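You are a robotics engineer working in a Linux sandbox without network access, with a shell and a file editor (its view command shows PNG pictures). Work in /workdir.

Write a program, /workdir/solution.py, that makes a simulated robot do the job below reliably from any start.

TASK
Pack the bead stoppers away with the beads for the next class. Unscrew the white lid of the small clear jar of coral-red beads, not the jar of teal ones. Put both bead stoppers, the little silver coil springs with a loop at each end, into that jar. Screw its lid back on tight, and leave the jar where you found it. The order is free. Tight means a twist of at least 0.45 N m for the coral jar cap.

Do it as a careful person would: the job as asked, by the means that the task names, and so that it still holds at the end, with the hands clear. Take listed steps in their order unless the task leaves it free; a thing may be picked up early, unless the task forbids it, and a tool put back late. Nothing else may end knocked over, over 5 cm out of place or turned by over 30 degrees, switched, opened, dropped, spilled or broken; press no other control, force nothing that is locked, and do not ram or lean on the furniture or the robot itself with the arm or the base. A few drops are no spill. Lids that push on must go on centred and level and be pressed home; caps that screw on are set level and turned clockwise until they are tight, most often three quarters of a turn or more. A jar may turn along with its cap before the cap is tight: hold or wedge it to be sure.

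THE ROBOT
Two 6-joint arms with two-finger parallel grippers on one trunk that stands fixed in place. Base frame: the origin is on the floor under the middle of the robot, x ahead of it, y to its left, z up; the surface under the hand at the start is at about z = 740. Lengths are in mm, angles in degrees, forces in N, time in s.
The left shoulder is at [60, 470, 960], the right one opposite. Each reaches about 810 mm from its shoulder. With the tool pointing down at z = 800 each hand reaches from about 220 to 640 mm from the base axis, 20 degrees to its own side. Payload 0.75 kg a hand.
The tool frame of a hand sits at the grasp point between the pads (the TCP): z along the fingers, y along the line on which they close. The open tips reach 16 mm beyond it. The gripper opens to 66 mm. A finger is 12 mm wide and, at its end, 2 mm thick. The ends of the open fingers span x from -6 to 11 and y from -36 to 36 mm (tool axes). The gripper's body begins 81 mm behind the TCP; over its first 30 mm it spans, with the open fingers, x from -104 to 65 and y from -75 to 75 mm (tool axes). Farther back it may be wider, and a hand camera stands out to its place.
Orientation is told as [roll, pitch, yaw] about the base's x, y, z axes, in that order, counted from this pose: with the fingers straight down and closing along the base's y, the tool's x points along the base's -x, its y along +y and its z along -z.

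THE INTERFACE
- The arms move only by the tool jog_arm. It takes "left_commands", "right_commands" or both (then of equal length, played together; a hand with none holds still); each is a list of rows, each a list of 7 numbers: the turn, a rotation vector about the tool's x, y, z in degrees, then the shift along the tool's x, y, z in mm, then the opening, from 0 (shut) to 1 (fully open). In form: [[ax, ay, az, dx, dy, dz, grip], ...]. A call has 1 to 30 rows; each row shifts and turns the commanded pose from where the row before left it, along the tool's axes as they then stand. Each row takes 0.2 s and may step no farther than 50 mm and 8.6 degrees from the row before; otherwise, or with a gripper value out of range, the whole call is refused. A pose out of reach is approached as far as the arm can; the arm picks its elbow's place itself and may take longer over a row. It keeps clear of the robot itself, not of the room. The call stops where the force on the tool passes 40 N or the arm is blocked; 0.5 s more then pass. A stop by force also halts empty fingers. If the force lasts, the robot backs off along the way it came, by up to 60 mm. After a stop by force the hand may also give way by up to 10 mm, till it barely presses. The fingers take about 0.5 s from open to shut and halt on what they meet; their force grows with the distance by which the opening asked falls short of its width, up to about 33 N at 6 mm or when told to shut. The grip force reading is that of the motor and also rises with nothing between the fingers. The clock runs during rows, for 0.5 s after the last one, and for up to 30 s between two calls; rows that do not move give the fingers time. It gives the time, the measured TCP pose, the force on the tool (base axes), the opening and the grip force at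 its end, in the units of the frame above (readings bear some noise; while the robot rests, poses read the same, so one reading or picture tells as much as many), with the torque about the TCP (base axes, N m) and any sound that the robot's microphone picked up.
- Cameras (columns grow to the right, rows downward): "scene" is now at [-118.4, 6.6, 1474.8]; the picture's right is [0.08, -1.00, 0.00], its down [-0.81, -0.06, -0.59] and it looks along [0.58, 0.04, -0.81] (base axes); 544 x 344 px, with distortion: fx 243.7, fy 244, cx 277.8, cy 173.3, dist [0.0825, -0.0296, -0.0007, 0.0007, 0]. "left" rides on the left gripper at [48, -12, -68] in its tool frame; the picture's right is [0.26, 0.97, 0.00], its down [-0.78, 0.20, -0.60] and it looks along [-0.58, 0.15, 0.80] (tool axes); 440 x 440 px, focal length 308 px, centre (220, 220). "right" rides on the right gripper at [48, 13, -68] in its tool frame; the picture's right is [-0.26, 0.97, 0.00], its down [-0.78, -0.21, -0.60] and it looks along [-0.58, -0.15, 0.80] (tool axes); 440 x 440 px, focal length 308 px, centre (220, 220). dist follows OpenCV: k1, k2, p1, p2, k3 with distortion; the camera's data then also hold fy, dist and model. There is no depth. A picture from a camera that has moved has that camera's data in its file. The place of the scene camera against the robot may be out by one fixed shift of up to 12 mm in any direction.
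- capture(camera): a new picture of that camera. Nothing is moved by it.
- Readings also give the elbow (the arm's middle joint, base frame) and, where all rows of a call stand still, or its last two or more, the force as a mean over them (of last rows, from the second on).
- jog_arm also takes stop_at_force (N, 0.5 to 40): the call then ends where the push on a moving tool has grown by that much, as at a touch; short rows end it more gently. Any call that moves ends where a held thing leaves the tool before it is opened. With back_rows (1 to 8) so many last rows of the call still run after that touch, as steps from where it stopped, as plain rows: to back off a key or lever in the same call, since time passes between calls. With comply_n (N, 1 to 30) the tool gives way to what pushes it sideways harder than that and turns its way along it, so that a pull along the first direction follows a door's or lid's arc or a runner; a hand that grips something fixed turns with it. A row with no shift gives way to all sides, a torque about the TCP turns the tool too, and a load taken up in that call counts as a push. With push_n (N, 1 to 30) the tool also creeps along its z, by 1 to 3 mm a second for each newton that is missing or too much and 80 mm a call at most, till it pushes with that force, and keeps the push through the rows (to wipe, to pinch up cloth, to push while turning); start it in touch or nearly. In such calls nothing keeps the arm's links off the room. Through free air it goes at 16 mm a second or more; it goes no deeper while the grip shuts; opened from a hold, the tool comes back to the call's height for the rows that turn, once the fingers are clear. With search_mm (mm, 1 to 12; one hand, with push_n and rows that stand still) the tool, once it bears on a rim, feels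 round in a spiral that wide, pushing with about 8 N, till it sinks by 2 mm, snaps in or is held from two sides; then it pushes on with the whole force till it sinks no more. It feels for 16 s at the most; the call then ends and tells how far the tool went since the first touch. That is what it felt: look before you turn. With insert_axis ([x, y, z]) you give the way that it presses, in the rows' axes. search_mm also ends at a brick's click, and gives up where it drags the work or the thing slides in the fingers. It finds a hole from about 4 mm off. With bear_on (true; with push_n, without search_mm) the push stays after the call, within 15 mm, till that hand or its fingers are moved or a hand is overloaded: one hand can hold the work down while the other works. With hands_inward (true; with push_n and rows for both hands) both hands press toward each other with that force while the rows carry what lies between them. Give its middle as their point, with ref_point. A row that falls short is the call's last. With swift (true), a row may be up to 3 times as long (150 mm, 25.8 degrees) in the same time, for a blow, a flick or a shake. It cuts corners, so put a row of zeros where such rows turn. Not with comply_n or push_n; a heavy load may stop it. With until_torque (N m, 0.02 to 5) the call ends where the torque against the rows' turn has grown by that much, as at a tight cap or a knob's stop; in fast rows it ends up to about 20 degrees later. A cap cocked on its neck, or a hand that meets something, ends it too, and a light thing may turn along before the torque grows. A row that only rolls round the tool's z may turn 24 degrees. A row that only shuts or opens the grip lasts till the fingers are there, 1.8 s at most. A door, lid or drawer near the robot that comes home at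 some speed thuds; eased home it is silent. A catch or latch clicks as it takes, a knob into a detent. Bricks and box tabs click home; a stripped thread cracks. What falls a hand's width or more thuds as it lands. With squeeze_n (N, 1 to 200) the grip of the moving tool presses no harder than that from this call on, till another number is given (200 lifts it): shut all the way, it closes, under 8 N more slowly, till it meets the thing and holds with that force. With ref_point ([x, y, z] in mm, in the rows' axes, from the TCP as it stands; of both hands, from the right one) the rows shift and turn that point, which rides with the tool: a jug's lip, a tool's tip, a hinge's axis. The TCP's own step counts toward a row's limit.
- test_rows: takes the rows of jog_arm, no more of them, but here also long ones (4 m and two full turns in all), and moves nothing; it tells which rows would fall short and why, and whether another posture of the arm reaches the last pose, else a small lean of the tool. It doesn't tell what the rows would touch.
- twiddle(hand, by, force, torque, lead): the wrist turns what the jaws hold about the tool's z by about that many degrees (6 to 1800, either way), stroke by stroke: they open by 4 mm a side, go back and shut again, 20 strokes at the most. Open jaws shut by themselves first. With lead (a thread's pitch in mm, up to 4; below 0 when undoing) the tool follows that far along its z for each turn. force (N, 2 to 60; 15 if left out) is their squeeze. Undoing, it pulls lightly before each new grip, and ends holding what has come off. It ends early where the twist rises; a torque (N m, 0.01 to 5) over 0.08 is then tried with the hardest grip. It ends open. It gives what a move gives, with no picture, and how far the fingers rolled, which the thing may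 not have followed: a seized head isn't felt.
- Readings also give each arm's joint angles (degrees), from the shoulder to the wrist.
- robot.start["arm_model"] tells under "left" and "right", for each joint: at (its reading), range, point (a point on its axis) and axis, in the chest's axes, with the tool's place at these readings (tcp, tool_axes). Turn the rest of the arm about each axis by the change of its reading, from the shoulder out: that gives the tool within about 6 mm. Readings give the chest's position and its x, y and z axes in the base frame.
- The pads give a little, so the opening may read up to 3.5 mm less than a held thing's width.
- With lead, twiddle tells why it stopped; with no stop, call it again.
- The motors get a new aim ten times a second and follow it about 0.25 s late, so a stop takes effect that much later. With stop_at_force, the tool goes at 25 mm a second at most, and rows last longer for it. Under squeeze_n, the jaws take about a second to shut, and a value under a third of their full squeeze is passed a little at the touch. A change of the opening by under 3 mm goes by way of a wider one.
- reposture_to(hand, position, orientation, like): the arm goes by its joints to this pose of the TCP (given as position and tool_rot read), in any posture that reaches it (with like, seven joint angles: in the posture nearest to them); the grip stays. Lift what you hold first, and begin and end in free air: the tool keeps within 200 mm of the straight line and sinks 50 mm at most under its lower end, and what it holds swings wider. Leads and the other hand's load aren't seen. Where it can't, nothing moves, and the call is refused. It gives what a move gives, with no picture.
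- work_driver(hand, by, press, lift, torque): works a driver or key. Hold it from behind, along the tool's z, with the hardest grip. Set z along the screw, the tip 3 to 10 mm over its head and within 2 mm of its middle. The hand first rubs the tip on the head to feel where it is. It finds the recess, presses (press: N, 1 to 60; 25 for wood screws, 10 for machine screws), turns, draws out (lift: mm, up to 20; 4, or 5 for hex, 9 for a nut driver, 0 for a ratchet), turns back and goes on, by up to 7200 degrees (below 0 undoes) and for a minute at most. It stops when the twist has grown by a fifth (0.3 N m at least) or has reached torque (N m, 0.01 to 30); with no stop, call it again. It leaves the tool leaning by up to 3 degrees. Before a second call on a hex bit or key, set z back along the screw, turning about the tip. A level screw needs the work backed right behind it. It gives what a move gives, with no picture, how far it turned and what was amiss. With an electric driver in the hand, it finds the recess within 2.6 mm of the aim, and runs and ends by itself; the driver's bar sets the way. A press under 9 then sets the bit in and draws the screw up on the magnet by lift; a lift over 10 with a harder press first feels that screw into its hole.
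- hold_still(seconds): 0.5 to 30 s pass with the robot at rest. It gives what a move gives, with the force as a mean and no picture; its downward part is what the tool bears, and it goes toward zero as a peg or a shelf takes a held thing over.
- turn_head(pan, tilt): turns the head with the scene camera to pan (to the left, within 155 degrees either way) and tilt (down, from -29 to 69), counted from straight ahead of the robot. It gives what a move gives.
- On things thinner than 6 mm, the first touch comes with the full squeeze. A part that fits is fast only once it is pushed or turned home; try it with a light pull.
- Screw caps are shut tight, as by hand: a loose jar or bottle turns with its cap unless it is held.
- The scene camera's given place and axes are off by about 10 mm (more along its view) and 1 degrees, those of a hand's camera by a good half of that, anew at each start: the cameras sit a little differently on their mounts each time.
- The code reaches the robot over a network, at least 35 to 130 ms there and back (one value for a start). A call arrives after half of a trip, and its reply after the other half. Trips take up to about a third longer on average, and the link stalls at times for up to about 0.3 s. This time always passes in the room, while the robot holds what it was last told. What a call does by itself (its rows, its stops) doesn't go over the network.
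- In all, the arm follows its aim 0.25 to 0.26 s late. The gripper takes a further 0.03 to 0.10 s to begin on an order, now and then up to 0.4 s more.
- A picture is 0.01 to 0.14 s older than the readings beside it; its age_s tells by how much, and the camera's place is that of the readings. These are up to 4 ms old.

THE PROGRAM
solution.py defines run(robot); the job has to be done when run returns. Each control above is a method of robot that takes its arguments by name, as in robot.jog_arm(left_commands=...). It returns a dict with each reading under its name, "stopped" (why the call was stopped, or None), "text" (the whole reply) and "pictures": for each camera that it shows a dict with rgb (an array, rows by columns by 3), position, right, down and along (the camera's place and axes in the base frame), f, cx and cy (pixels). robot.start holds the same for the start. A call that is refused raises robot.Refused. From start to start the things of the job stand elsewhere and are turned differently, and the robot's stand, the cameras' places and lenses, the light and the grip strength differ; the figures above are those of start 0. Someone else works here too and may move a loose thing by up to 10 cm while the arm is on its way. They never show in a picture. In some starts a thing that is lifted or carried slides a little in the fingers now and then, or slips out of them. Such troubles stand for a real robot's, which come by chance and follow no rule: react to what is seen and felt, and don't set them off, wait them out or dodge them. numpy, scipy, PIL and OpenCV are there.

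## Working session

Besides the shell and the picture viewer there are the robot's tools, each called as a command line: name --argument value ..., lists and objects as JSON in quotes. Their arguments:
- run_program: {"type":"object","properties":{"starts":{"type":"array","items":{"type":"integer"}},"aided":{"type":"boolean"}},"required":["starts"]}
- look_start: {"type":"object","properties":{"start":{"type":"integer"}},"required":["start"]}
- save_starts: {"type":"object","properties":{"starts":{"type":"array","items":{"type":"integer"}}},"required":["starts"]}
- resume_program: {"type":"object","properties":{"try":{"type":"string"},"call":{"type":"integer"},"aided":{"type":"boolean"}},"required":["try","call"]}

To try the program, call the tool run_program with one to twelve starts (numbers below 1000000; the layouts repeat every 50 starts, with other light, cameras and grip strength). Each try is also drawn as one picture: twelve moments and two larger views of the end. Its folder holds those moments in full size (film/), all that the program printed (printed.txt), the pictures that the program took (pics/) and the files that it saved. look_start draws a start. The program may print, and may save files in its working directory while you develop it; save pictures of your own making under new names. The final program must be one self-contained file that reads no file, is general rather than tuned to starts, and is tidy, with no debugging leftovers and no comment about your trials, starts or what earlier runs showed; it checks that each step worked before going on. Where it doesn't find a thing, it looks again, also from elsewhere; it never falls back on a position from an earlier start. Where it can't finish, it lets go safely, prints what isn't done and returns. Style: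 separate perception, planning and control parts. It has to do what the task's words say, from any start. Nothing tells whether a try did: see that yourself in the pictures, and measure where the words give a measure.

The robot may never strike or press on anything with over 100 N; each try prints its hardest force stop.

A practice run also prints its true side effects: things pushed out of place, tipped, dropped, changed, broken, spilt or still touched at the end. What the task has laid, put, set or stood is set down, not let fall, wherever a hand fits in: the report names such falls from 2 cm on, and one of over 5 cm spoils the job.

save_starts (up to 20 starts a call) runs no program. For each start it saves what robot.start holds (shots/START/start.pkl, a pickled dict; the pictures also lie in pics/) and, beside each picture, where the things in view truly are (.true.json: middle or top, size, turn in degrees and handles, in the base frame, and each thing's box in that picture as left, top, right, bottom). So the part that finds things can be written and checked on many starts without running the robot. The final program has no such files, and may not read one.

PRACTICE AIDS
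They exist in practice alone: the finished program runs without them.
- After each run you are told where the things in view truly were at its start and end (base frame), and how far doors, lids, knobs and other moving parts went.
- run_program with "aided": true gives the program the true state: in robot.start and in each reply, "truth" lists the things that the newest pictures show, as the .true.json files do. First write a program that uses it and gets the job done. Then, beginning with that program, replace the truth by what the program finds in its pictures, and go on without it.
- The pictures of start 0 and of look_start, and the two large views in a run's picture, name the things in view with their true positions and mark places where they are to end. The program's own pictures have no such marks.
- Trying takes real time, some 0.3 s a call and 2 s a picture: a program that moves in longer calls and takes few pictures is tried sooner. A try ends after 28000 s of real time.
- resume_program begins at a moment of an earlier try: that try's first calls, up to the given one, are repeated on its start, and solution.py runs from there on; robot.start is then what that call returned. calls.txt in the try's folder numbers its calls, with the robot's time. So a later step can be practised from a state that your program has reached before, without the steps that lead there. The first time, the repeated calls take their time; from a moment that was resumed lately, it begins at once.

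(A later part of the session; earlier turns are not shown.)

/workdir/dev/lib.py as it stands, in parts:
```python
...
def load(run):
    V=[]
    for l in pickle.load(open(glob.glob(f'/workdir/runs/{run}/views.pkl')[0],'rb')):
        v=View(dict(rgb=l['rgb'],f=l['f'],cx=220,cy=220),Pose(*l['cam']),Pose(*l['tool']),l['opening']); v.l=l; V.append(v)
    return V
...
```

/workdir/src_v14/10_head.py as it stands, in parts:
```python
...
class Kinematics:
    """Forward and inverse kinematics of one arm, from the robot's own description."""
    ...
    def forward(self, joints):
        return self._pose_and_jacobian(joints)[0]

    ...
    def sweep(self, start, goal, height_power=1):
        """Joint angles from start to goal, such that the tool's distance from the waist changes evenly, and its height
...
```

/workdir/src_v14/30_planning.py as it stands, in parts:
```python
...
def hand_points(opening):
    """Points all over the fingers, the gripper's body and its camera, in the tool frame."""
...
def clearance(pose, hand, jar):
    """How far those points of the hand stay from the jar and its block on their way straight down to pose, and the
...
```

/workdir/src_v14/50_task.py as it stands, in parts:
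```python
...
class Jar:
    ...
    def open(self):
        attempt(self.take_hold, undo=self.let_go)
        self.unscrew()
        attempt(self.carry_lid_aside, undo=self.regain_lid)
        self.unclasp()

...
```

```bash
cd /workdir/dev; cat lib.py | head -40; cat > t_low3.py <<'E'
from lib import *
C=pickle.load(open('/workdir/runs/064_start215/calls.pkl','rb'))
S=pickle.load(open('/workdir/shots/15/start.pkl','rb')); k=Kinematics(S,'left')
c=[c for c in C if c['control']=='reposture_to' and 136<c['reply']['time']<136.5][0]['reply']
q0=np.array(c['left_joint angles'])[k.moving]
c=[c for c in C if 142<c['reply']['time']<143.5][-1]['reply']
q1=np.array(c['left_joint angles'])[k.moving]
print(q0,q1,k.forward(q0).p,k.forward(q1).p)
jar=np.array([394.9,-96.7,868.9]); hand=hand_points(25)
for p in (3,2,1):
    path=k.sweep(q0,q1,p)
    print(p,[int(clearance(k.forward(x),hand,jar)) for x in path])
    print([k.forward(x).p.round().astype(int).tolist() for x in path])
E
python3 t_low3.py
```

```text
import sys,pickle,json,time,glob
exec(''.join(open('/workdir/src/'+f).read() for f in ('10_head.py','20_perception.py','25_stoppers.py','30_planning.py')))
np.set_printoptions(suppress=True,linewidth=200,precision=1)
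def load(run):
    V=[]
    for l in pickle.load(open(glob.glob(f'/workdir/runs/{run}/views.pkl')[0],'rb')):
        v=View(dict(rgb=l['rgb'],f=l['f'],cx=220,cy=220),Pose(*l['cam']),Pose(*l['tool']),l['opening']); v.l=l; V.append(v)
    return V
def true(v,name): return [t for t in (v.l['truth'] or []) if t['name']==name]
def circle(c,r,n=60):
    a=np.linspace(0,2*np.pi,n,endpoint=False); return c+r*np.c_[np.cos(a),np.sin(a),0*a]
def pic(v,pts=(),sc=2,crop=None):
    im=cv2.resize(v.rgb.astype(np.uint8),None,fx=sc,fy=sc,interpolation=cv2.INTER_CUBIC)
    for P,col in zip(pts,[(0,160,0),(0,0,255),(255,0,255),(0,200,200)]*3):
        for u in np.atleast_2d(v.project(P)): cv2.circle(im,tuple(np.round((u+.5)*sc-.5).astype(int)),1,col,-1)
    return im if crop is None else im[int(crop[1]*sc):int(crop[3]*sc),int(crop[0]*sc):int(crop[2]*sc)]
def show(ims,cols):
    ims=list(ims)
    while len(ims)%cols: ims.append(0*ims[0])
    cv2.imwrite('/workdir/pics/m.png',np.vstack([np.hstack(ims[i:i+cols]) for i in range(0,len(ims),cols)])[...,::-1])
[43.6 37.7 83.9 -2.2 56.5 79.9] [60.7 38.5 58.4 -3.4 61.2  1.9] [421.3 134.9 804.1] [365.4 -53.1 936.6]
3 [115, 107, 96, 86, 77, 70, 60, 48, 35, 33, 39, 34, 32, 29, 26, 22, 37]
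[[420, 124, 804], [419, 113, 804], [417, 102, 805], [415, 91, 806], [413, 80, 807], [411, 69, 810], [408, 58, 813], [405, 47, 818], [402, 36, 824], [398, 25, 831], [394, 14, 840], [390, 2, 851], [386, -9, 863], [381, -20, 878], [376, -31, 895], [371, -42, 915], [365, -53, 937]]
2 [115, 107, 96, 86, 77, 70, 60, 48, 44, 49, 43, 38, 35, 31, 27, 26, 37]
[[420, 124, 805], [419, 113, 806], [417, 102, 808], [415, 91, 811], [413, 80, 816], [411, 69, 821], [408, 58, 827], [405, 47, 833], [402, 36, 841], [398, 25, 850], [394, 14, 860], [390, 2, 870], [386, -9, 882], [381, -20, 894], [376, -31, 907], [371, -42, 921], [365, -53, 937]]
1 [120, 107, 96, 86, 77, 70, 60, 64, 63, 56, 49, 44, 38, 33, 28, 31, 37]
[[420, 124, 812], [419, 113, 820], [417, 102, 827], [415, 91, 835], [413, 80, 843], [411, 69, 851], [408, 58, 859], [405, 47, 866], [402, 36, 874], [398, 25, 882], [394, 14, 890], [390, 2, 898], [386, -9, 905], [381, -20, 913], [376, -31, 921], [371, -42, 929], [365, -53, 937]]
```

```bash
cd /workdir; ./build.sh src/50_task.py dev/dbg.py dev/trace.py dev/probe_drops.py
```

```text
2037 solution.py
```

run_program --starts '[4,9,15,22,31,37,43,48]' --aided true

```text
start 4: the program ran to its end; ended at 556 s after 305 calls; force stops 0; side effects: none; picture: runs/065_start4/film.png
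truly, at the start (base frame, mm): coral bead jar middle [450.0, -150.0, 836.0], turned -90.0 degrees; spring bead stopper middle [474.0, 100.0, 745.0], turned -90.0 degrees; spring bead stopper middle [527.0, 52.0, 745.0], turned -24.0 degrees; coral jar cap middle [450.0, -150.0, 869.0], turned -90.0 degrees; acrylic block middle [450.0, -150.0, 770.0], turned -90.0 degrees; oval resin pendant middle [630.0, -170.0, 742.0], turned -90.0 degrees; round resin pendant middle [630.0, -110.0, 742.0], turned -90.0 degrees; silver band ring middle [600.0, 50.0, 742.0], turned -90.0 degrees
truly, at the end (base frame, mm): coral bead jar middle [449.0, -150.0, 836.0], turned -90.0 degrees; spring bead stopper middle [474.0, 100.0, 745.0], turned -90.0 degrees; spring bead stopper middle [342.0, 27.0, 745.0], turned 126.0 degrees; coral jar cap middle [449.0, -150.0, 869.0], turned -90.0 degrees; acrylic block middle [450.0, -150.0, 770.0], turned -90.0 degrees; hand mirror middle [685.0, -315.0, 746.0], turned 0.0 degrees; bead scale middle [685.0, -510.0, 749.0], turned -90.0 degrees; oval resin pendant middle [630.0, -170.0, 742.0], turned -90.0 degrees; packing drawer middle [504.0, -437.0, 637.0], slid to 0.0 (shut 0.0, open 340.0); tool drawer middle [504.0, 92.0, 637.0], slid to 0.0 (shut 0.0, open 340.0); round resin pendant middle [630.0, -110.0, 742.0], turned -90.0 degrees; coin middle [575.0, -655.0, 741.0], turned -90.0 degrees; repair dish middle [640.0, 160.0, 752.0], turned -90.0 degrees; coin middle [575.0, -690.0, 741.0], turned -90.0 degrees; card reader middle [678.0, -690.0, 750.0], turned -90.0 degrees; rubber stamp middle [860.0, -560.0, 779.0], turned -90.0 degrees
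truly, parts that move: packing drawer slides from 0 (shut) to 340 (open) mm: 0 at the start, 0 to 0 on the way, 0 at the end; tool drawer slides from 0 (shut) to 340 (open) mm: 0 at the start, 0 to 0 on the way, 0 at the end; bead scale tare button slides from 0 (shut) to 2 (open) mm: -0 at the start, -0 to -0 on the way, -0 at the end; lamp timer key slides from 0 (shut) to 2 (open) mm: -0 at the start, -0 to -0 on the way, -0 at the end; lamp tray slides from 0 (shut) to 100 (open) mm: 0 at the start, 0 to 0 on the way, 0 at the end; cleaner start key slides from 0 (shut) to 2 (open) mm: -0 at the start, -0 to -0 on the way, -0 at the end; turntable key slides from 0 (shut) to 2 (open) mm: -0 at the start, -0 to -0 on the way, -0 at the end; 10 dollar key slides from 0 (shut) to 2 (open) mm: -0 at the start, -0 to -0 on the way, -0 at the end
drop 0 ([-4, 103, -91], -51, 0) left views 19+4 jar moved 0
drop 1 ([-38, 78, -91], -60, 0) left views 23+4 jar moved 0
drop 2 ([-2, 58, -92], 38, 133) left views 27+8 jar moved 0
drop 3 ([17, 115, -91], -146, 0) left views 35+12 jar moved 0
drop 4 ([-32, 114, -91], -51, 0) left views 47+4 jar moved 0
drop 5 ([-47, 88, -91], -53, 0) left views 51+4 jar moved 0
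Not done: the lid is untouched; 2 of 2 stoppers were not seen to go into the jar.

start 9: the program ran to its end; ended at 649 s after 328 calls; force stops 0; side effects: none; picture: runs/065_start9/film.png
truly, at the start (base frame, mm): coral bead jar middle [400.0, -150.0, 836.0], turned -90.0 degrees; spring bead stopper middle [373.0, 159.0, 745.0], turned -7.0 degrees; spring bead stopper middle [455.0, 160.0, 745.0], turned -15.0 degrees; coral jar cap middle [400.0, -150.0, 869.0], turned -90.0 degrees; acrylic block middle [400.0, -150.0, 770.0], turned -90.0 degrees; silver band ring middle [550.0, 50.0, 742.0], turned -90.0 degrees; silver signet ring middle [550.0, 10.0, 744.0], turned -90.0 degrees; repair dish middle [590.0, 160.0, 752.0], turned -90.0 degrees
truly, at the end (base frame, mm): coral bead jar middle [400.0, -150.0, 836.0], turned -90.0 degrees; spring bead stopper middle [410.0, -103.0, 745.0], turned -157.0 degrees; coral jar cap middle [400.0, -150.0, 869.0], turned -90.0 degrees; acrylic block middle [400.0, -150.0, 770.0], turned -90.0 degrees; oval resin pendant middle [580.0, -170.0, 742.0], turned -90.0 degrees; round resin pendant middle [580.0, -110.0, 742.0], turned -90.0 degrees; hand mirror middle [635.0, -315.0, 746.0], turned 0.0 degrees; silver bangle middle [620.0, 30.0, 743.0], turned -90.0 degrees; bead dish middle [565.0, 310.0, 757.0], turned -90.0 degrees; teal jar cap middle [650.0, 350.0, 809.0], turned -90.0 degrees; repair dish middle [590.0, 160.0, 752.0], turned -90.0 degrees; packing drawer middle [454.0, -437.0, 637.0], slid to 0.0 (shut 0.0, open 340.0); purple bracelet middle [620.0, 505.0, 852.0], turned -90.0 degrees; teal bead jar middle [650.0, 350.0, 776.0], turned -90.0 degrees; lamp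 tray middle [815.0, -160.0, 759.0], slid to 0.0 (shut 0.0, open 100.0); bead scale middle [635.0, -510.0, 749.0], turned -90.0 degrees
truly, parts that move: packing drawer slides from 0 (shut) to 340 (open) mm: 0 at the start, 0 to 0 on the way, 0 at the end; tool drawer slides from 0 (shut) to 340 (open) mm: 0 at the start, 0 to 0 on the way, 0 at the end; cleaner start key slides from 0 (shut) to 2 (open) mm: -0 at the start, -0 to -0 on the way, -0 at the end; bead scale tare button slides from 0 (shut) to 2 (open) mm: -0 at the start, -0 to -0 on the way, -0 at the end; lamp timer key slides from 0 (shut) to 2 (open) mm: -0 at the start, -0 to -0 on the way, -0 at the end; lamp tray slides from 0 (shut) to 100 (open) mm: 0 at the start, 0 to 0 on the way, 0 at the end; reader OK key slides from 0 (shut) to 2 (open) mm: -0 at the start, -0 to -0 on the way, -0 at the end; turntable key slides from 0 (shut) to 2 (open) mm: -0 at the start, -0 to -0 on the way, -0 at the end
drop 0 ([-16, 173, -91], 50, 0) left views 24+4 jar moved 0
drop 1 ([-34, 85, -91], 141, 0) left views 28+4 jar moved 0
drop 2 ([-84, 61, -91], -71, 0) left views 32+4 jar moved 0
drop 3 ([-275, 24, -785], -85, 0) LOST views 36+15 jar moved 0
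drop 4 ([28, 196, -91], -13, 0) left views 55+4 jar moved 0
drop 5 ([10, 61, -91], -128, 0) LOST views 59+25 jar moved 0
Not done: the lid is untouched; 2 of 2 stoppers were not seen to go into the jar.

start 15: the program ran to its end; ended at 499 s after 267 calls; force stops 0; side effects: none; picture: runs/065_start15/film.png
truly, at the start (base frame, mm): coral bead jar middle [400.0, -100.0, 836.0], turned -90.0 degrees; spring bead stopper middle [351.0, 234.0, 745.0], turned -6.0 degrees; spring bead stopper middle [421.0, 141.0, 745.0], turned 39.0 degrees; coral jar cap middle [400.0, -100.0, 869.0], turned -90.0 degrees; acrylic block middle [400.0, -100.0, 770.0], turned -90.0 degrees
truly, at the end (base frame, mm): coral bead jar middle [401.0, -99.0, 836.0], turned -90.0 degrees; spring bead stopper middle [299.0, 97.0, 745.0], turned -51.0 degrees; spring bead stopper middle [421.0, 141.0, 745.0], turned 39.0 degrees; coral jar cap middle [401.0, -99.0, 869.0], turned -90.0 degrees; hand mirror middle [635.0, -265.0, 746.0], turned 0.0 degrees; bead scale middle [635.0, -460.0, 749.0], turned -90.0 degrees; acrylic block middle [400.0, -100.0, 770.0], turned -90.0 degrees; oval resin pendant middle [580.0, -120.0, 742.0], turned -90.0 degrees; bead scale tare button middle [549.0, -515.0, 759.0], slid to -0.0 (shut 0.0, open 2.0); round resin pendant middle [580.0, -60.0, 742.0], turned -90.0 degrees; tool drawer middle [454.0, 142.0, 637.0], slid to 0.0 (shut 0.0, open 340.0); packing drawer middle [454.0, -387.0, 637.0], slid to 0.0 (shut 0.0, open 340.0); 10 dollar key middle [568.0, -604.0, 761.0], slid to -0.0 (shut 0.0, open 2.0); repair dish middle [590.0, 210.0, 752.0], turned -90.0 degrees; coin middle [525.0, -605.0, 741.0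], turned -90.0 degrees; 25 dollar key middle [568.0, -626.0, 761.0], slid to -0.0 (shut 0.0, open 2.0)
truly, parts that move: bead scale tare button slides from 0 (shut) to 2 (open) mm: -0 at the start, -0 to -0 on the way, -0 at the end; tool drawer slides from 0 (shut) to 340 (open) mm: 0 at the start, 0 to 0 on the way, 0 at the end; packing drawer slides from 0 (shut) to 340 (open) mm: 0 at the start, 0 to 0 on the way, 0 at the end; lamp timer key slides from 0 (shut) to 2 (open) mm: -0 at the start, -0 to -0 on the way, -0 at the end; lamp tray slides from 0 (shut) to 100 (open) mm: 0 at the start, 0 to 0 on the way, 0 at the end; cleaner start key slides from 0 (shut) to 2 (open) mm: -0 at the start, -0 to -0 on the way, -0 at the end; 10 dollar key slides from 0 (shut) to 2 (open) mm: -0 at the start, -0 to -0 on the way, -0 at the end; 25 dollar key slides from 0 (shut) to 2 (open) mm: -0 at the start, -0 to -0 on the way, -0 at the end
drop 0 ([-21, 134, -91], 44, 0) left views 20+4 jar moved 0
drop 1 ([-27, 87, -91], 1, 0) left views 24+4 jar moved 0
drop 2 ([6, 69, -91], -166, 0) left views 28+8 jar moved 0
drop 3 ([-29, 68, -91], 35, 0) left views 36+4 jar moved 0
drop 4 ([-30, 65, -91], 131, 0) left views 40+4 jar moved 0
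drop 5 ([-12, 60, -91], -103, 0) left views 44+4 jar moved 0
Not done: the lid is untouched; 2 of 2 stoppers were not seen to go into the jar.

start 22: the program ran to its end; ended at 513 s after 284 calls; force stops 0; side effects: none; picture: runs/065_start22/film.png
truly, at the start (base frame, mm): coral bead jar middle [400.0, -150.0, 836.0], turned -90.0 degrees; spring bead stopper middle [307.0, 143.0, 745.0], turned -41.0 degrees; spring bead stopper middle [426.0, 81.0, 745.0], turned 135.0 degrees; coral jar cap middle [400.0, -150.0, 869.0], turned -90.0 degrees; acrylic block middle [400.0, -150.0, 770.0], turned -90.0 degrees; silver band ring middle [550.0, 50.0, 742.0], turned -90.0 degrees; silver signet ring middle [550.0, 10.0, 744.0], turned -90.0 degrees; repair dish middle [590.0, 160.0, 752.0], turned -90.0 degrees
truly, at the end (base frame, mm): coral bead jar middle [400.0, -151.0, 836.0], turned -90.0 degrees; spring bead stopper middle [308.0, 26.0, 745.0], turned 113.0 degrees; spring bead stopper middle [426.0, 81.0, 745.0], turned 135.0 degrees; coral jar cap middle [400.0, -151.0, 869.0], turned -90.0 degrees; acrylic block middle [400.0, -150.0, 770.0], turned -90.0 degrees; hand mirror middle [635.0, -315.0, 746.0], turned 0.0 degrees; bead scale middle [635.0, -510.0, 749.0], turned -90.0 degrees; oval resin pendant middle [580.0, -170.0, 742.0], turned -90.0 degrees; silver signet ring middle [550.0, 10.0, 744.0], turned -90.0 degrees; silver band ring middle [550.0, 50.0, 742.0], turned -90.0 degrees; packing drawer middle [454.0, -437.0, 637.0], slid to 0.0 (shut 0.0, open 340.0); tool drawer middle [454.0, 92.0, 637.0], slid to 0.0 (shut 0.0, open 340.0); 10 dollar key middle [568.0, -654.0, 761.0], slid to -0.0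 (shut 0.0, open 2.0); round resin pendant middle [580.0, -110.0, 742.0], turned -90.0 degrees; coin middle [525.0, -655.0, 741.0], turned -90.0 degrees; 25 dollar key middle [568.0, -676.0, 761.0], slid to -0.0 (shut 0.0, open 2.0)
truly, parts that move: tool drawer slides from 0 (shut) to 340 (open) mm: 0 at the start, 0 to 0 on the way, 0 at the end; cleaner start key slides from 0 (shut) to 2 (open) mm: -0 at the start, -0 to -0 on the way, -0 at the end; packing drawer slides from 0 (shut) to 340 (open) mm: 0 at the start, 0 to 0 on the way, 0 at the end; bead scale tare button slides from 0 (shut) to 2 (open) mm: -0 at the start, -0 to -0 on the way, -0 at the end; lamp timer key slides from 0 (shut) to 2 (open) mm: -0 at the start, -0 to -0 on the way, -0 at the end; lamp tray slides from 0 (shut) to 100 (open) mm: 0 at the start, 0 to 0 on the way, 0 at the end; 10 dollar key slides from 0 (shut) to 2 (open) mm: -0 at the start, -0 to -0 on the way, -0 at the end; 25 dollar key slides from 0 (shut) to 2 (open) mm: -0 at the start, -0 to -0 on the way, -0 at the end
drop 0 ([-49, 100, -91], 71, 0) left views 19+7 jar moved 0
drop 1 ([-53, 87, -88], 84, 90) left views 26+4 jar moved 0
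drop 2 ([-57, 70, -91], 40, 0) left views 30+8 jar moved 0
drop 3 ([-49, 95, -88], 116, 90) left views 38+4 jar moved 0
drop 4 ([-111, 53, -91], 115, 0) left views 42+4 jar moved 0
drop 5 ([-81, 52, -91], 92, 180) left views 46+4 jar moved 0
Not done: the lid is untouched; 2 of 2 stoppers were not seen to go into the jar.

start 31: the program ran to its end; ended at 565 s after 310 calls; force stops 0; side effects: none; picture: runs/065_start31/film.png
truly, at the start (base frame, mm): coral bead jar middle [450.0, -150.0, 836.0], turned -90.0 degrees; spring bead stopper middle [454.0, 67.0, 745.0], turned -89.0 degrees; spring bead stopper middle [481.0, 126.0, 745.0], turned 91.0 degrees; coral jar cap middle [450.0, -150.0, 869.0], turned -90.0 degrees; acrylic block middle [450.0, -150.0, 770.0], turned -90.0 degrees
truly, at the end (base frame, mm): coral bead jar middle [449.0, -151.0, 836.0], turned -90.0 degrees; spring bead stopper middle [348.0, 38.0, 745.0], turned 122.0 degrees; coral jar cap middle [449.0, -151.0, 869.0], turned -90.0 degrees; acrylic block middle [450.0, -150.0, 770.0], turned -90.0 degrees; silver band ring middle [600.0, 50.0, 742.0], turned -90.0 degrees; silver signet ring middle [600.0, 10.0, 744.0], turned -90.0 degrees; tool drawer middle [504.0, 92.0, 637.0], slid to 0.0 (shut 0.0, open 340.0); repair dish middle [640.0, 160.0, 752.0], turned -90.0 degrees; round resin pendant middle [630.0, -110.0, 742.0], turned -90.0 degrees; silver bangle middle [670.0, 30.0, 743.0], turned -90.0 degrees; oval resin pendant middle [630.0, -170.0, 742.0], turned -90.0 degrees; bead dish middle [615.0, 310.0, 757.0], turned -90.0 degrees
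truly, parts that move: tool drawer slides from 0 (shut) to 340 (open) mm: 0 at the start, 0 to 0 on the way, 0 at the end; cleaner start key slides from 0 (shut) to 2 (open) mm: -0 at the start, -0 to -0 on the way, -0 at the end; packing drawer slides from 0 (shut) to 340 (open) mm: 0 at the start, 0 to 0 on the way, 0 at the end; bead scale tare button slides from 0 (shut) to 2 (open) mm: -0 at the start, -0 to -0 on the way, -0 at the end; lamp timer key slides from 0 (shut) to 2 (open) mm: -0 at the start, -0 to -0 on the way, -0 at the end; lamp tray slides from 0 (shut) to 100 (open) mm: 0 at the start, 0 to 0 on the way, 0 at the end; turntable key slides from 0 (shut) to 2 (open) mm: -0 at the start, -0 to -0 on the way, -0 at the end; 10 dollar key slides from 0 (shut) to 2 (open) mm: -0 at the start, -0 to -0 on the way, -0 at the end
drop 0 ([-25, 134, -92], 77, 133) left views 20+4 jar moved 0
drop 1 ([-21, 126, -92], 135, 133) left views 24+4 jar moved 0
drop 2 ([27, 75, -91], 64, 0) LOST views 28+26 jar moved 0
drop 3 ([-20, 86, -91], -54, 0) left views 58+4 jar moved 0
drop 4 ([-46, 111, -91], 101, 0) left views 62+4 jar moved 0
drop 5 ([-49, 91, -91], 130, 0) left views 66+4 jar moved 0
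Not done: the lid is untouched; 2 of 2 stoppers were not seen to go into the jar.

start 37: the program ran to its end; ended at 878 s after 467 calls; force stops 0; side effects: none; picture: runs/065_start37/film.png
truly, at the start (base frame, mm): coral bead jar middle [450.0, -150.0, 836.0], turned -90.0 degrees; spring bead stopper middle [451.0, 30.0, 745.0], turned -173.0 degrees; spring bead stopper middle [537.0, 106.0, 745.0], turned 83.0 degrees; coral jar cap middle [450.0, -150.0, 869.0], turned -90.0 degrees; acrylic block middle [450.0, -150.0, 770.0], turned -90.0 degrees; oval resin pendant middle [630.0, -170.0, 742.0], turned -90.0 degrees; round resin pendant middle [630.0, -110.0, 742.0], turned -90.0 degrees
truly, at the end (base frame, mm): coral bead jar middle [456.0, -152.0, 836.0], turned -96.0 degrees; spring bead stopper middle [404.0, -160.0, 745.0], turned 89.0 degrees; spring bead stopper middle [393.0, 35.0, 745.0], turned 122.0 degrees; coral jar cap middle [456.0, -152.0, 869.0], turned -96.0 degrees; acrylic block middle [457.0, -152.0, 770.0], turned -97.0 degrees; silver band ring middle [600.0, 50.0, 742.0], turned -90.0 degrees; silver signet ring middle [600.0, 10.0, 744.0], turned -90.0 degrees; tool drawer middle [504.0, 92.0, 637.0], slid to 0.0 (shut 0.0, open 340.0); repair dish middle [640.0, 160.0, 752.0], turned -90.0 degrees; silver bangle middle [670.0, 30.0, 743.0], turned -90.0 degrees; round resin pendant middle [630.0, -110.0, 742.0], turned -90.0 degrees; oval resin pendant middle [630.0, -170.0, 742.0], turned -90.0 degrees; bead dish middle [615.0, 310.0, 757.0], turned -90.0 degrees; teal jar cap middle [700.0, 350.0, 809.0], turned -90.0 degrees
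truly, parts that move: packing drawer slides from 0 (shut) to 340 (open) mm: 0 at the start, 0 to 0 on the way, 0 at the end; tool drawer slides from 0 (shut) to 340 (open) mm: 0 at the start, 0 to 0 on the way, 0 at the end; bead scale tare button slides from 0 (shut) to 2 (open) mm: -0 at the start, -0 to -0 on the way, -0 at the end; lamp timer key slides from 0 (shut) to 2 (open) mm: -0 at the start, -0 to -0 on the way, -0 at the end; lamp tray slides from 0 (shut) to 100 (open) mm: 0 at the start, 0 to 0 on the way, 0 at the end; cleaner start key slides from 0 (shut) to 2 (open) mm: -0 at the start, -0 to -0 on the way, -0 at the end; turntable plate turns from 0 (shut) to 360 (open) degrees: -0 at the start, -0 to -0 on the way, -0 at the end; turntable key slides from 0 (shut) to 2 (open) mm: -0 at the start, -0 to -0 on the way, -0 at the end
drop 0 ([-20, 133, -91], 172, 0) left views 20+4 jar moved 0
drop 1 ([-39, 86, -91], 140, 0) left views 24+4 jar moved 0
drop 2 ([-39, 50, -91], 38, 0) left views 28+12 jar moved 0
drop 3 ([-39, 65, -91], 88, 0) left views 40+20 jar moved 7
drop 4 ([-65, 82, -91], 118, 0) left views 60+4 jar moved 0
drop 5 ([-52, -8, -91], 89, 0) LOST views 64+24 jar moved 0
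Not done: the lid is untouched; 2 of 2 stoppers were not seen to go into the jar.

start 43: the program ran to its end; ended at 583 s after 284 calls; force stops 0; side effects: none; picture: runs/065_start43/film.png
truly, at the start (base frame, mm): coral bead jar middle [350.0, -200.0, 836.0], turned -90.0 degrees; spring bead stopper middle [239.0, 15.0, 745.0], turned 23.0 degrees; spring bead stopper middle [396.0, 98.0, 745.0], turned 12.0 degrees; coral jar cap middle [350.0, -200.0, 869.0], turned -90.0 degrees; acrylic block middle [350.0, -200.0, 770.0], turned -90.0 degrees; silver band ring middle [500.0, 0.0, 742.0], turned -90.0 degrees; silver signet ring middle [500.0, -40.0, 744.0], turned -90.0 degrees; repair dish middle [540.0, 110.0, 752.0], turned -90.0 degrees; silver bangle middle [570.0, -20.0, 743.0], turned -90.0 degrees; round resin pendant middle [530.0, -160.0, 742.0], turned -90.0 degrees; bead dish middle [515.0, 260.0, 757.0], turned -90.0 degrees
truly, at the end (base frame, mm): coral bead jar middle [348.0, -202.0, 836.0], turned -90.0 degrees; spring bead stopper middle [259.0, -16.0, 745.0], turned -70.0 degrees; coral jar cap middle [348.0, -202.0, 869.0], turned -90.0 degrees; acrylic block middle [350.0, -200.0, 770.0], turned -90.0 degrees; silver band ring middle [500.0, 0.0, 742.0], turned -90.0 degrees; silver signet ring middle [500.0, -40.0, 744.0], turned -90.0 degrees; repair dish middle [540.0, 110.0, 752.0], turned -90.0 degrees; round resin pendant middle [530.0, -160.0, 742.0], turned -90.0 degrees; silver bangle middle [570.0, -20.0, 743.0], turned -90.0 degrees; oval resin pendant middle [530.0, -220.0, 742.0], turned -90.0 degrees; bead dish middle [515.0, 260.0, 757.0], turned -90.0 degrees
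truly, parts that move: cleaner start key slides from 0 (shut) to 2 (open) mm: -0 at the start, -0 to -0 on the way, -0 at the end; lamp timer key slides from 0 (shut) to 2 (open) mm: -0 at the start, -0 to -0 on the way, -0 at the end; lamp tray slides from 0 (shut) to 100 (open) mm: 0 at the start, 0 to 0 on the way, 0 at the end; bead scale tare button slides from 0 (shut) to 2 (open) mm: -0 at the start, -0 to -0 on the way, -0 at the end; turntable plate turns from 0 (shut) to 360 (open) degrees: -0 at the start, -0 to -0 on the way, -0 at the end; cleaner lid turns from 0 (shut) to 100 (open) degrees: -0 at the start, -0 to -0 on the way, -0 at the end; turntable key slides from 0 (shut) to 2 (open) mm: -0 at the start, -0 to -0 on the way, -0 at the end; 10 dollar key slides from 0 (shut) to 2 (open) mm: -0 at the start, -0 to -0 on the way, -0 at the end
drop 0 ([-14, 167, -88], -52, 90) left views 21+4 jar moved 0
drop 1 ([36, 111, -91], -82, 0) left views 25+4 jar moved 0
drop 2 ([-3, 86, -91], -90, 180) left views 29+4 jar moved 0
drop 3 ([-49, 25, -91], 34, 180) LOST views 33+24 jar moved 0
drop 4 ([-65, 133, -91], 40, 0) left views 61+4 jar moved 0
drop 5 ([-37, 78, -91], 78, 0) left views 65+4 jar moved 0
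Not done: the lid is untouched; 2 of 2 stoppers were not seen to go into the jar.

start 48: the program ran to its end; ended at 532 s after 276 calls; force stops 0; side effects: none; picture: runs/065_start48/film.png
truly, at the start (base frame, mm): coral bead jar middle [400.0, -150.0, 836.0], turned -90.0 degrees; spring bead stopper middle [441.0, 157.0, 745.0], turned -99.0 degrees; spring bead stopper middle [493.0, 127.0, 745.0], turned 20.0 degrees; coral jar cap middle [400.0, -150.0, 869.0], turned -90.0 degrees; acrylic block middle [400.0, -150.0, 770.0], turned -90.0 degrees; silver band ring middle [550.0, 50.0, 742.0], turned -90.0 degrees; silver signet ring middle [550.0, 10.0, 744.0], turned -90.0 degrees; repair dish middle [590.0, 160.0, 752.0], turned -90.0 degrees
truly, at the end (base frame, mm): coral bead jar middle [400.0, -150.0, 836.0], turned -88.0 degrees; spring bead stopper middle [298.0, 38.0, 745.0], turned -64.0 degrees; coral jar cap middle [400.0, -150.0, 869.0], turned -88.0 degrees; acrylic block middle [400.0, -150.0, 770.0], turned -90.0 degrees; oval resin pendant middle [580.0, -170.0, 742.0], turned -90.0 degrees; hand mirror middle [635.0, -315.0, 746.0], turned 0.0 degrees; round resin pendant middle [580.0, -110.0, 742.0], turned -90.0 degrees; silver band ring middle [550.0, 50.0, 742.0], turned -90.0 degrees; tool drawer middle [454.0, 92.0, 637.0], slid to 0.0 (shut 0.0, open 340.0); bead scale middle [635.0, -510.0, 749.0], turned -90.0 degrees; packing drawer middle [454.0, -437.0, 637.0], slid to 0.0 (shut 0.0, open 340.0); turntable key middle [786.0, -390.0, 763.0], slid to -0.0 (shut 0.0, open 2.0); repair dish middle [590.0, 160.0, 752.0], turned -90.0 degrees; lamp tray middle [815.0, -160.0, 759.0], slid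 to 0.0 (shut 0.0, open 100.0); resin curing lamp middle [850.0, -160.0, 782.0], turned -90.0 degrees; bead dish middle [565.0, 310.0, 757.0], turned -90.0 degrees
truly, parts that move: tool drawer slides from 0 (shut) to 340 (open) mm: 0 at the start, 0 to 0 on the way, 0 at the end; cleaner start key slides from 0 (shut) to 2 (open) mm: -0 at the start, -0 to -0 on the way, -0 at the end; packing drawer slides from 0 (shut) to 340 (open) mm: 0 at the start, 0 to 0 on the way, 0 at the end; bead scale tare button slides from 0 (shut) to 2 (open) mm: -0 at the start, -0 to -0 on the way, -0 at the end; lamp timer key slides from 0 (shut) to 2 (open) mm: -0 at the start, -0 to -0 on the way, -0 at the end; lamp tray slides from 0 (shut) to 100 (open) mm: 0 at the start, 0 to 0 on the way, 0 at the end; turntable key slides from 0 (shut) to 2 (open) mm: -0 at the start, -0 to -0 on the way, -0 at the end; 10 dollar key slides from 0 (shut) to 2 (open) mm: -0 at the start, -0 to -0 on the way, -0 at the end
drop 0 ([-3, 120, -91], -66, 0) left views 20+4 jar moved 0
drop 1 ([-54, 93, -92], -100, 133) left views 24+4 jar moved 0
drop 2 ([-43, 76, -92], -80, 133) left views 28+4 jar moved 0
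drop 3 ([66, 17, -91], -121, 0) right views 32+22 jar moved 0
drop 4 ([-87, 89, -91], 49, 0) left views 54+4 jar moved 0
drop 5 ([-63, 91, -91], -104, 180) left views 58+4 jar moved 0
Not done: the lid is untouched; 2 of 2 stoppers were not seen to go into the jar.
```

```bash
cd /workdir; ./build.sh src/50_task.py
```

```text
1887 solution.py
```

```bash
cd /workdir; f(){ awk "/## DROP $2/{p=1} p{print} /## OUTCOME drop $2/{exit}" runs/065_start$1/trace.txt | grep -vE 'twist|reposture|try_for| note  op' | sed -E 's/ op [0-9.]+\/[0-9.]+//; s/(ead jar|jar cap|stopper)/ \1/g' | cut -c1-${3:-150}; }; f 9 5 | head -50; echo; f 31 2 | head -60
```

```text
## DROP 5 [361.6 -77.4 910.1]
502 note st[423.8 -72.9 744.6] h232 r15 s0.130 v59  
502 centre_in [ 415.4 -135.9  870.1] v59  
   l settle<4.0 n1 miss[-0.7  0.1 -0.4] q[57.5 47.3] 
   track st[411.8 -78.8 754.2] h235 r15 s0.201 [  5.7 -11.8  62.8] v60
   l settle<2.0 n3 miss[ 0.5 -0.3  0.5] q[61.  44.5] 
   track st[409.  -79.8 753.3] h235 r15 s0.209 [ 9.6 -0.4 37.6] v61
   l settle<1.5 n3 miss[ 0.4 -0.6  1. ] q[63.5 41.9] 
   track st[408.3 -80.2 752.1] h235 r15 s0.198 [ 9.   2.  26.2] v62
   l settle<1.4 n1 miss[-0.1 -0.5 -0.7] q[63.5 42.3] 
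   !! left 534.5 stopped in row 2 (left hand): the held thing left the tool; the commanded pose is now the  F[4.4, -6.6, 0.0] T[0.31, 0.16, -0.09] q[5
   ## left opening 25.7 -> 0.2 at 534.5 pos [411.9, -79.9, 763.8]
536 pinch st[408.3 -80.2 752.1] h235 r15 s0.198 v62  
542 draw_nearer [411.9 -79.9 744.6] v62  
545 note st[424.6 -90.6 744.6] h206 r15 s0.131 v63  
545 centre_in [ 415.1 -139.2  870.1] v63  
545 draw_nearer [424.6 -90.6 744.6] v63  
551 note st[423.3 -90.9 744.6] h206 r15 s0.136 v64  
551 centre_in [ 414.9 -138.9  870.1] v64  
551 draw_nearer [423.3 -90.9 744.6] v64  
555 note st[423.5 -91.4 744.6] h206 r15 s0.137 v65  
555 centre_in [ 414.6 -139.4  870.1] v65  
555 draw_nearer [423.5 -91.4 744.6] v65  
594 fetch  v73  
607 note st[ 409.2 -102.4  744.6] h198 r15 s0.114 v74  
607 centre_in [ 399.7 -151.7  870.1] v74  
607 draw_nearer [ 409.2 -102.4  744.6] v74  
611 note st[ 409.6 -102.9  744.6] h198 r15 s0.118 v75  
611 centre_in [ 399.2 -152.   870.1] v75  
611 draw_nearer [ 409.6 -102.9  744.6] v75  
616 note st[ 409.  -103.   744.6] h202 r15 s0.126 v76  
616 centre_in [ 399.7 -151.7  870.1] v76  
616 draw_nearer [ 409.  -103.   744.6] v76  
620 note st[ 409.  -102.1  744.6] h198 r15 s0.130 v77  
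620 centre_in [ 399.7 -151.7  870.1] v77  
620 draw_nearer [ 409.  -102.1  744.6] v77  
649 fetch  v83  
649 pass_over False v83  
## OUTCOME drop 5 ([10, 61, -91], -128, 0) LOST views 59+25 jar moved 0

## DROP 2 [402.5 -72.5 881. ]
227 note st[485.9 -81.9 744.6] h64 r15 s0.094 v28  
227 centre_in [ 452.4 -156.8  867.8] v28  
   l settle<4.0 n1 miss[-0.5  0.8 -1.8] q[51.3 67.8] 
   track st[467.3 -83.6 748.9] h60 r15 s0.180 [ 14.7 -15.8  57.6] v29
   l settle<2.0 n1 miss[-1.7 -0.1  0.8] q[55.9 62.5] 
   track st[468.3 -85.6 746.8] h60 r15 s0.172 [11.1  1.2 38.4] v30
   l settle<1.5 n4 miss[-1.5  0.6 -2.6] q[59.8 57.3] 
   track st[466.7 -83.8 747.8] h60 r15 s0.176 [ 9.9  0.7 18.8] v31
   l settle<1.4 n4 miss[-0.2 -0.8  0.6] q[58.9 58.5] 
262 pinch st[466.7 -83.8 747.8] h60 r15 s0.176 v31  
268 draw_nearer [469.8 -80.2 744.6] v31  
271 note st[502.9 -97.4 744.6] h101 r15 s0.133 v32  
271 centre_in [ 449.4 -153.5  867.8] v32  
271 draw_nearer [502.9 -97.4 744.6] v32  
276 note st[500.5 -97.3 744.6] h101 r15 s0.144 v33  
276 centre_in [ 449.5 -152.8  867.8] v33  
276 draw_nearer [500.5 -97.3 744.6] v33  
280 note st[500.6 -97.3 744.6] h101 r15 s0.143 v34  
280 centre_in [ 449.5 -152.8  867.8] v34  
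280 draw_nearer [500.6 -97.3 744.6] v34  
284 note st[501.1 -97.9 744.6] h101 r15 s0.143 v35  
284 centre_in [ 449.5 -152.8  867.8] v35  
284 draw_nearer [501.1 -97.9 744.6] v35  
320 fetch  v43  
335 note st[500.4 -91.9 744.6] h105 r15 s0.108 v44  
335 centre_in [ 449.5 -152.8  867.8] v44  
335 draw_nearer [500.4 -91.9 744.6] v44  
339 note st[500.4 -93.7 744.6] h285 r105 s0.101 v45  
339 centre_in [ 449.5 -152.8  867.8] v45  
339 draw_nearer [500.4 -93.7 744.6] v45  
343 note st[501.3 -92.  744.6] h285 r242 s0.113 v46  
343 centre_in [ 449.5 -152.8  867.8] v46  
343 draw_nearer [501.3 -92.  744.6] v46  
347 note st[500.5 -93.6 744.6] h285 r105 s0.097 v47  
347 centre_in [ 449.5 -152.8  867.8] v47  
347 draw_nearer [500.5 -93.6 744.6] v47  
379 fetch  v53  
379 pass_over False v53  
## OUTCOME drop 2 ([27, 75, -91], 64, 0) LOST views 28+26 jar moved 0
```

```bash
cd /workdir; f(){ awk "/## DROP $2/{p=1} p{print} /## OUTCOME drop $2/{exit}" runs/065_start$1/trace.txt | grep -vE 'twist|reposture|try_for| note  op' | sed -E 's/ op [0-9.]+\/[0-9.]+//; s/(ead jar|jar cap|stopper)/ \1/g' | cut -c1-${3:-150}; }; f 37 3 | head -80
```

```text
## DROP 3 [402.7 -81.3 865. ]
404 note st[414.7 -85.3 744.6] h86 r15 s0.155 v40  
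404 centre_in [ 447.8 -146.7  871.5] v40  
   l settle<4.0 n1 miss[-0.6 -0.1  2.7] q[51.2 66.4] 
   track st[412.7 -73.3 751.9] h88 r15 s0.207 [17.9 -2.4 56.9] v41
   l settle<2.0 n2 miss[ 1.2 -0.5  0.3] q[54.3 64.9] 
   track st[412.5 -75.4 749. ] h88 r15 s0.205 [12.5 -1.6 37.6] v42
   l settle<1.5 n3 miss[ 1.  -0.7  0.8] q[57.3 61.2] 
   track st[412.5 -73.5 749.4] h88 r15 s0.193 [13.8 -1.  20.7] v43
   l settle<1.4 n3 miss[-1.   0.6 -0.2] q[56.6 62.7] 
   ## left opening 14.2 -> 13.1 at 438.3 pos [416.8, -70.7, 757.0]
438 pinch st[412.5 -73.5 749.4] h88 r15 s0.193 v43  
   !! left 439.8 stopped in row 5 (left hand): the held thing left the tool; the commanded pose is now the  F[-4.3, 5.4, 3.7] T[0.15, 0.09, -0.18] q[ 
   ## left opening 13.1 -> 0.0 at 439.8 pos [418.5, -72.2, 776.5]
445 pick  v43   ead jar[450, -149, 836]y-90t0  jar cap[450, -149, 869]y-90t0  stopper[413, -89, 745]y90t0
450 note st[417.5 -90.  744.6] h90 r15 s0.165 v44  
450 centre_in [ 447.7 -146.6  871.5] v44  
   l settle<4.0 n1 miss[ 2.9 -0.1  0.7] q[51.5 66.3] 
   track st[415.6 -82.7 748.4] h90 r15 s0.218 [15.2 -5.  61. ] v45
   l settle<2.0 n2 miss[-0.7 -0.1 -1.4] q[55.7 63. ] 
   track st[414.7 -80.9 748.9] h90 r15 s0.204 [11.9 -0.2 31.5] v46
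   l settle<1.5 n4 miss[-0.1  0.1 -0.3] q[57.5 61. ] 
   track st[414.6 -79.3 748.7] h90 r15 s0.193 [12.7 -0.1 21.1] v47
   l settle<1.4 n2 miss[ 1.  -0.4  0.1] q[57.3 61.4] 
483 pinch st[414.6 -79.3 748.7] h90 r15 s0.193 v47  
   !! left 484.1 stopped in row 4 (left hand): the held thing left the tool; the commanded pose is now the  F[-16.7, 16.9, 5.7] T[0.04, -0.16, 0.02] q
   ## left opening 13.5 -> 0.4 at 484.1 pos [417.4, -75.6, 771.9]
490 pick  v47   ead jar[450, -149, 836]y-90t0  jar cap[450, -149, 869]y-90t0  stopper[411, -99, 745]y85t0
494 note st[414.8 -99.6 744.6] h86 r15 s0.164 v48  
494 centre_in [ 447.8 -146.3  871.5] v48  
   l settle<4.0 n1 miss[-0.4  2.3 -0.9] q[51.  67.8] 
   track st[412.1 -90.7 749.4] h84 r15 s0.218 [12.4 -3.6 59.5] v49
   l settle<2.0 n1 miss[-1.2  0.  -0.2] q[56.1 61.8] 
   track st[412.2 -88.9 749.3] h85 r15 s0.206 [12.9  0.  32.9] v50
   l settle<1.5 n1 miss[ 1.1  0.3 -0.1] q[58.3 59.3] 
   track st[412.8 -88.3 748.9] h85 r15 s0.196 [12.  -1.8 22.1] v51
   l settle<1.4 n0 miss[ 0.5 -0.4  0.3] q[58.3 59.3] 
519 pinch st[412.8 -88.3 748.9] h85 r15 s0.196 v51  
   !! left 520.0 stopped in row 3 (left hand): the held thing left the tool; the commanded pose is now the  F[-1.6, 1.5, 3.2] T[0.15, 0.09, -0.17] q[ 
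   ## left opening 13.2 -> 0.0 at 520.0 pos [414.4, -86.6, 766.5]
526 pick  v51   ead jar[450, -149, 836]y-90t0  jar cap[450, -149, 869]y-90t0  stopper[409, -106, 745]y88t0
531 note st[ 412.5 -107.3  744.6] h86 r15 s0.151 v52  
531 centre_in [ 446.7 -145.9  871.5] v52  
   l settle<4.0 n1 miss[-0.7  0.4  1.1] q[47.1 75.4] 
   track st[ 410.9 -105.4  745.2] h88 r15 s0.196 [13.3 -0.  67.5] v53
   l settle<2.0 n1 miss[-1.3  0.8 -0.7] q[53.7 67.8] 
   track st[ 407.9 -102.   747.2] h88 r15 s0.182 [12.1  0.2 30.1] v54
   l settle<1.5 n4 miss[0.4 0.6 1.3] q[55.2 65.9] 
   track st[ 408.9 -102.9  746.7] h88 r15 s0.186 [11.6 -0.2 24.5] v55
   l settle<1.4 n2 miss[ 0.1 -0.2 -0.8] q[55.9 65.1] 
   ## left opening 14.8 -> 14.2 at 562.0 pos [409.4, -100.0, 757.0]
562 pinch st[ 408.9 -102.9  746.7] h88 r15 s0.186 v55  
576 draw_nearer [364.7 -25.2 744.6] v55  
580 note st[374.5 -33.4 744.6] h120 r15 s0.162 v56  
580 centre_in [ 453.4 -148.9  871.5] v56  
   l settle<4.0 n1 miss[ 0.2  1.6 -2.3] q[45.6 68.3] 
   track st[371.1 -28.6 751.9] h120 r15 s0.198 [ 8.1 -1.7 60.4] v57
   l settle<2.0 n4 miss[ 1.1  0.2 -0.4] q[48.7 67.2] 
   track st[372.4 -30.4 747.7] h120 r15 s0.183 [ 5.5 -0.8 41. ] v58
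   l settle<1.5 n4 miss[-0.6 -1.   4.1] q[50.8 65.4] FAILED
   track st[372.4 -30.5 747. ] h120 r15 s0.177 [ 8.   1.  29.4] v59
   l settle<1.4 n3 miss[-0.4 -0.3 -0.7] q[51.3 65.6] 
616 pinch st[372.4 -30.5 747. ] h120 r15 s0.177 v59  
619 pick mid[ 4.8  0.  10.8] v59   ead jar[456, -152, 836]y-96t0  jar cap[456, -152, 869]y-96t0  stopper[373, -31, 791]y120t1
619 fetch mid[ 4.8  0.  10.8] v59  
## OUTCOME drop 3 ([-39, 65, -91], 88, 0) left views 40+20 jar moved 7
```

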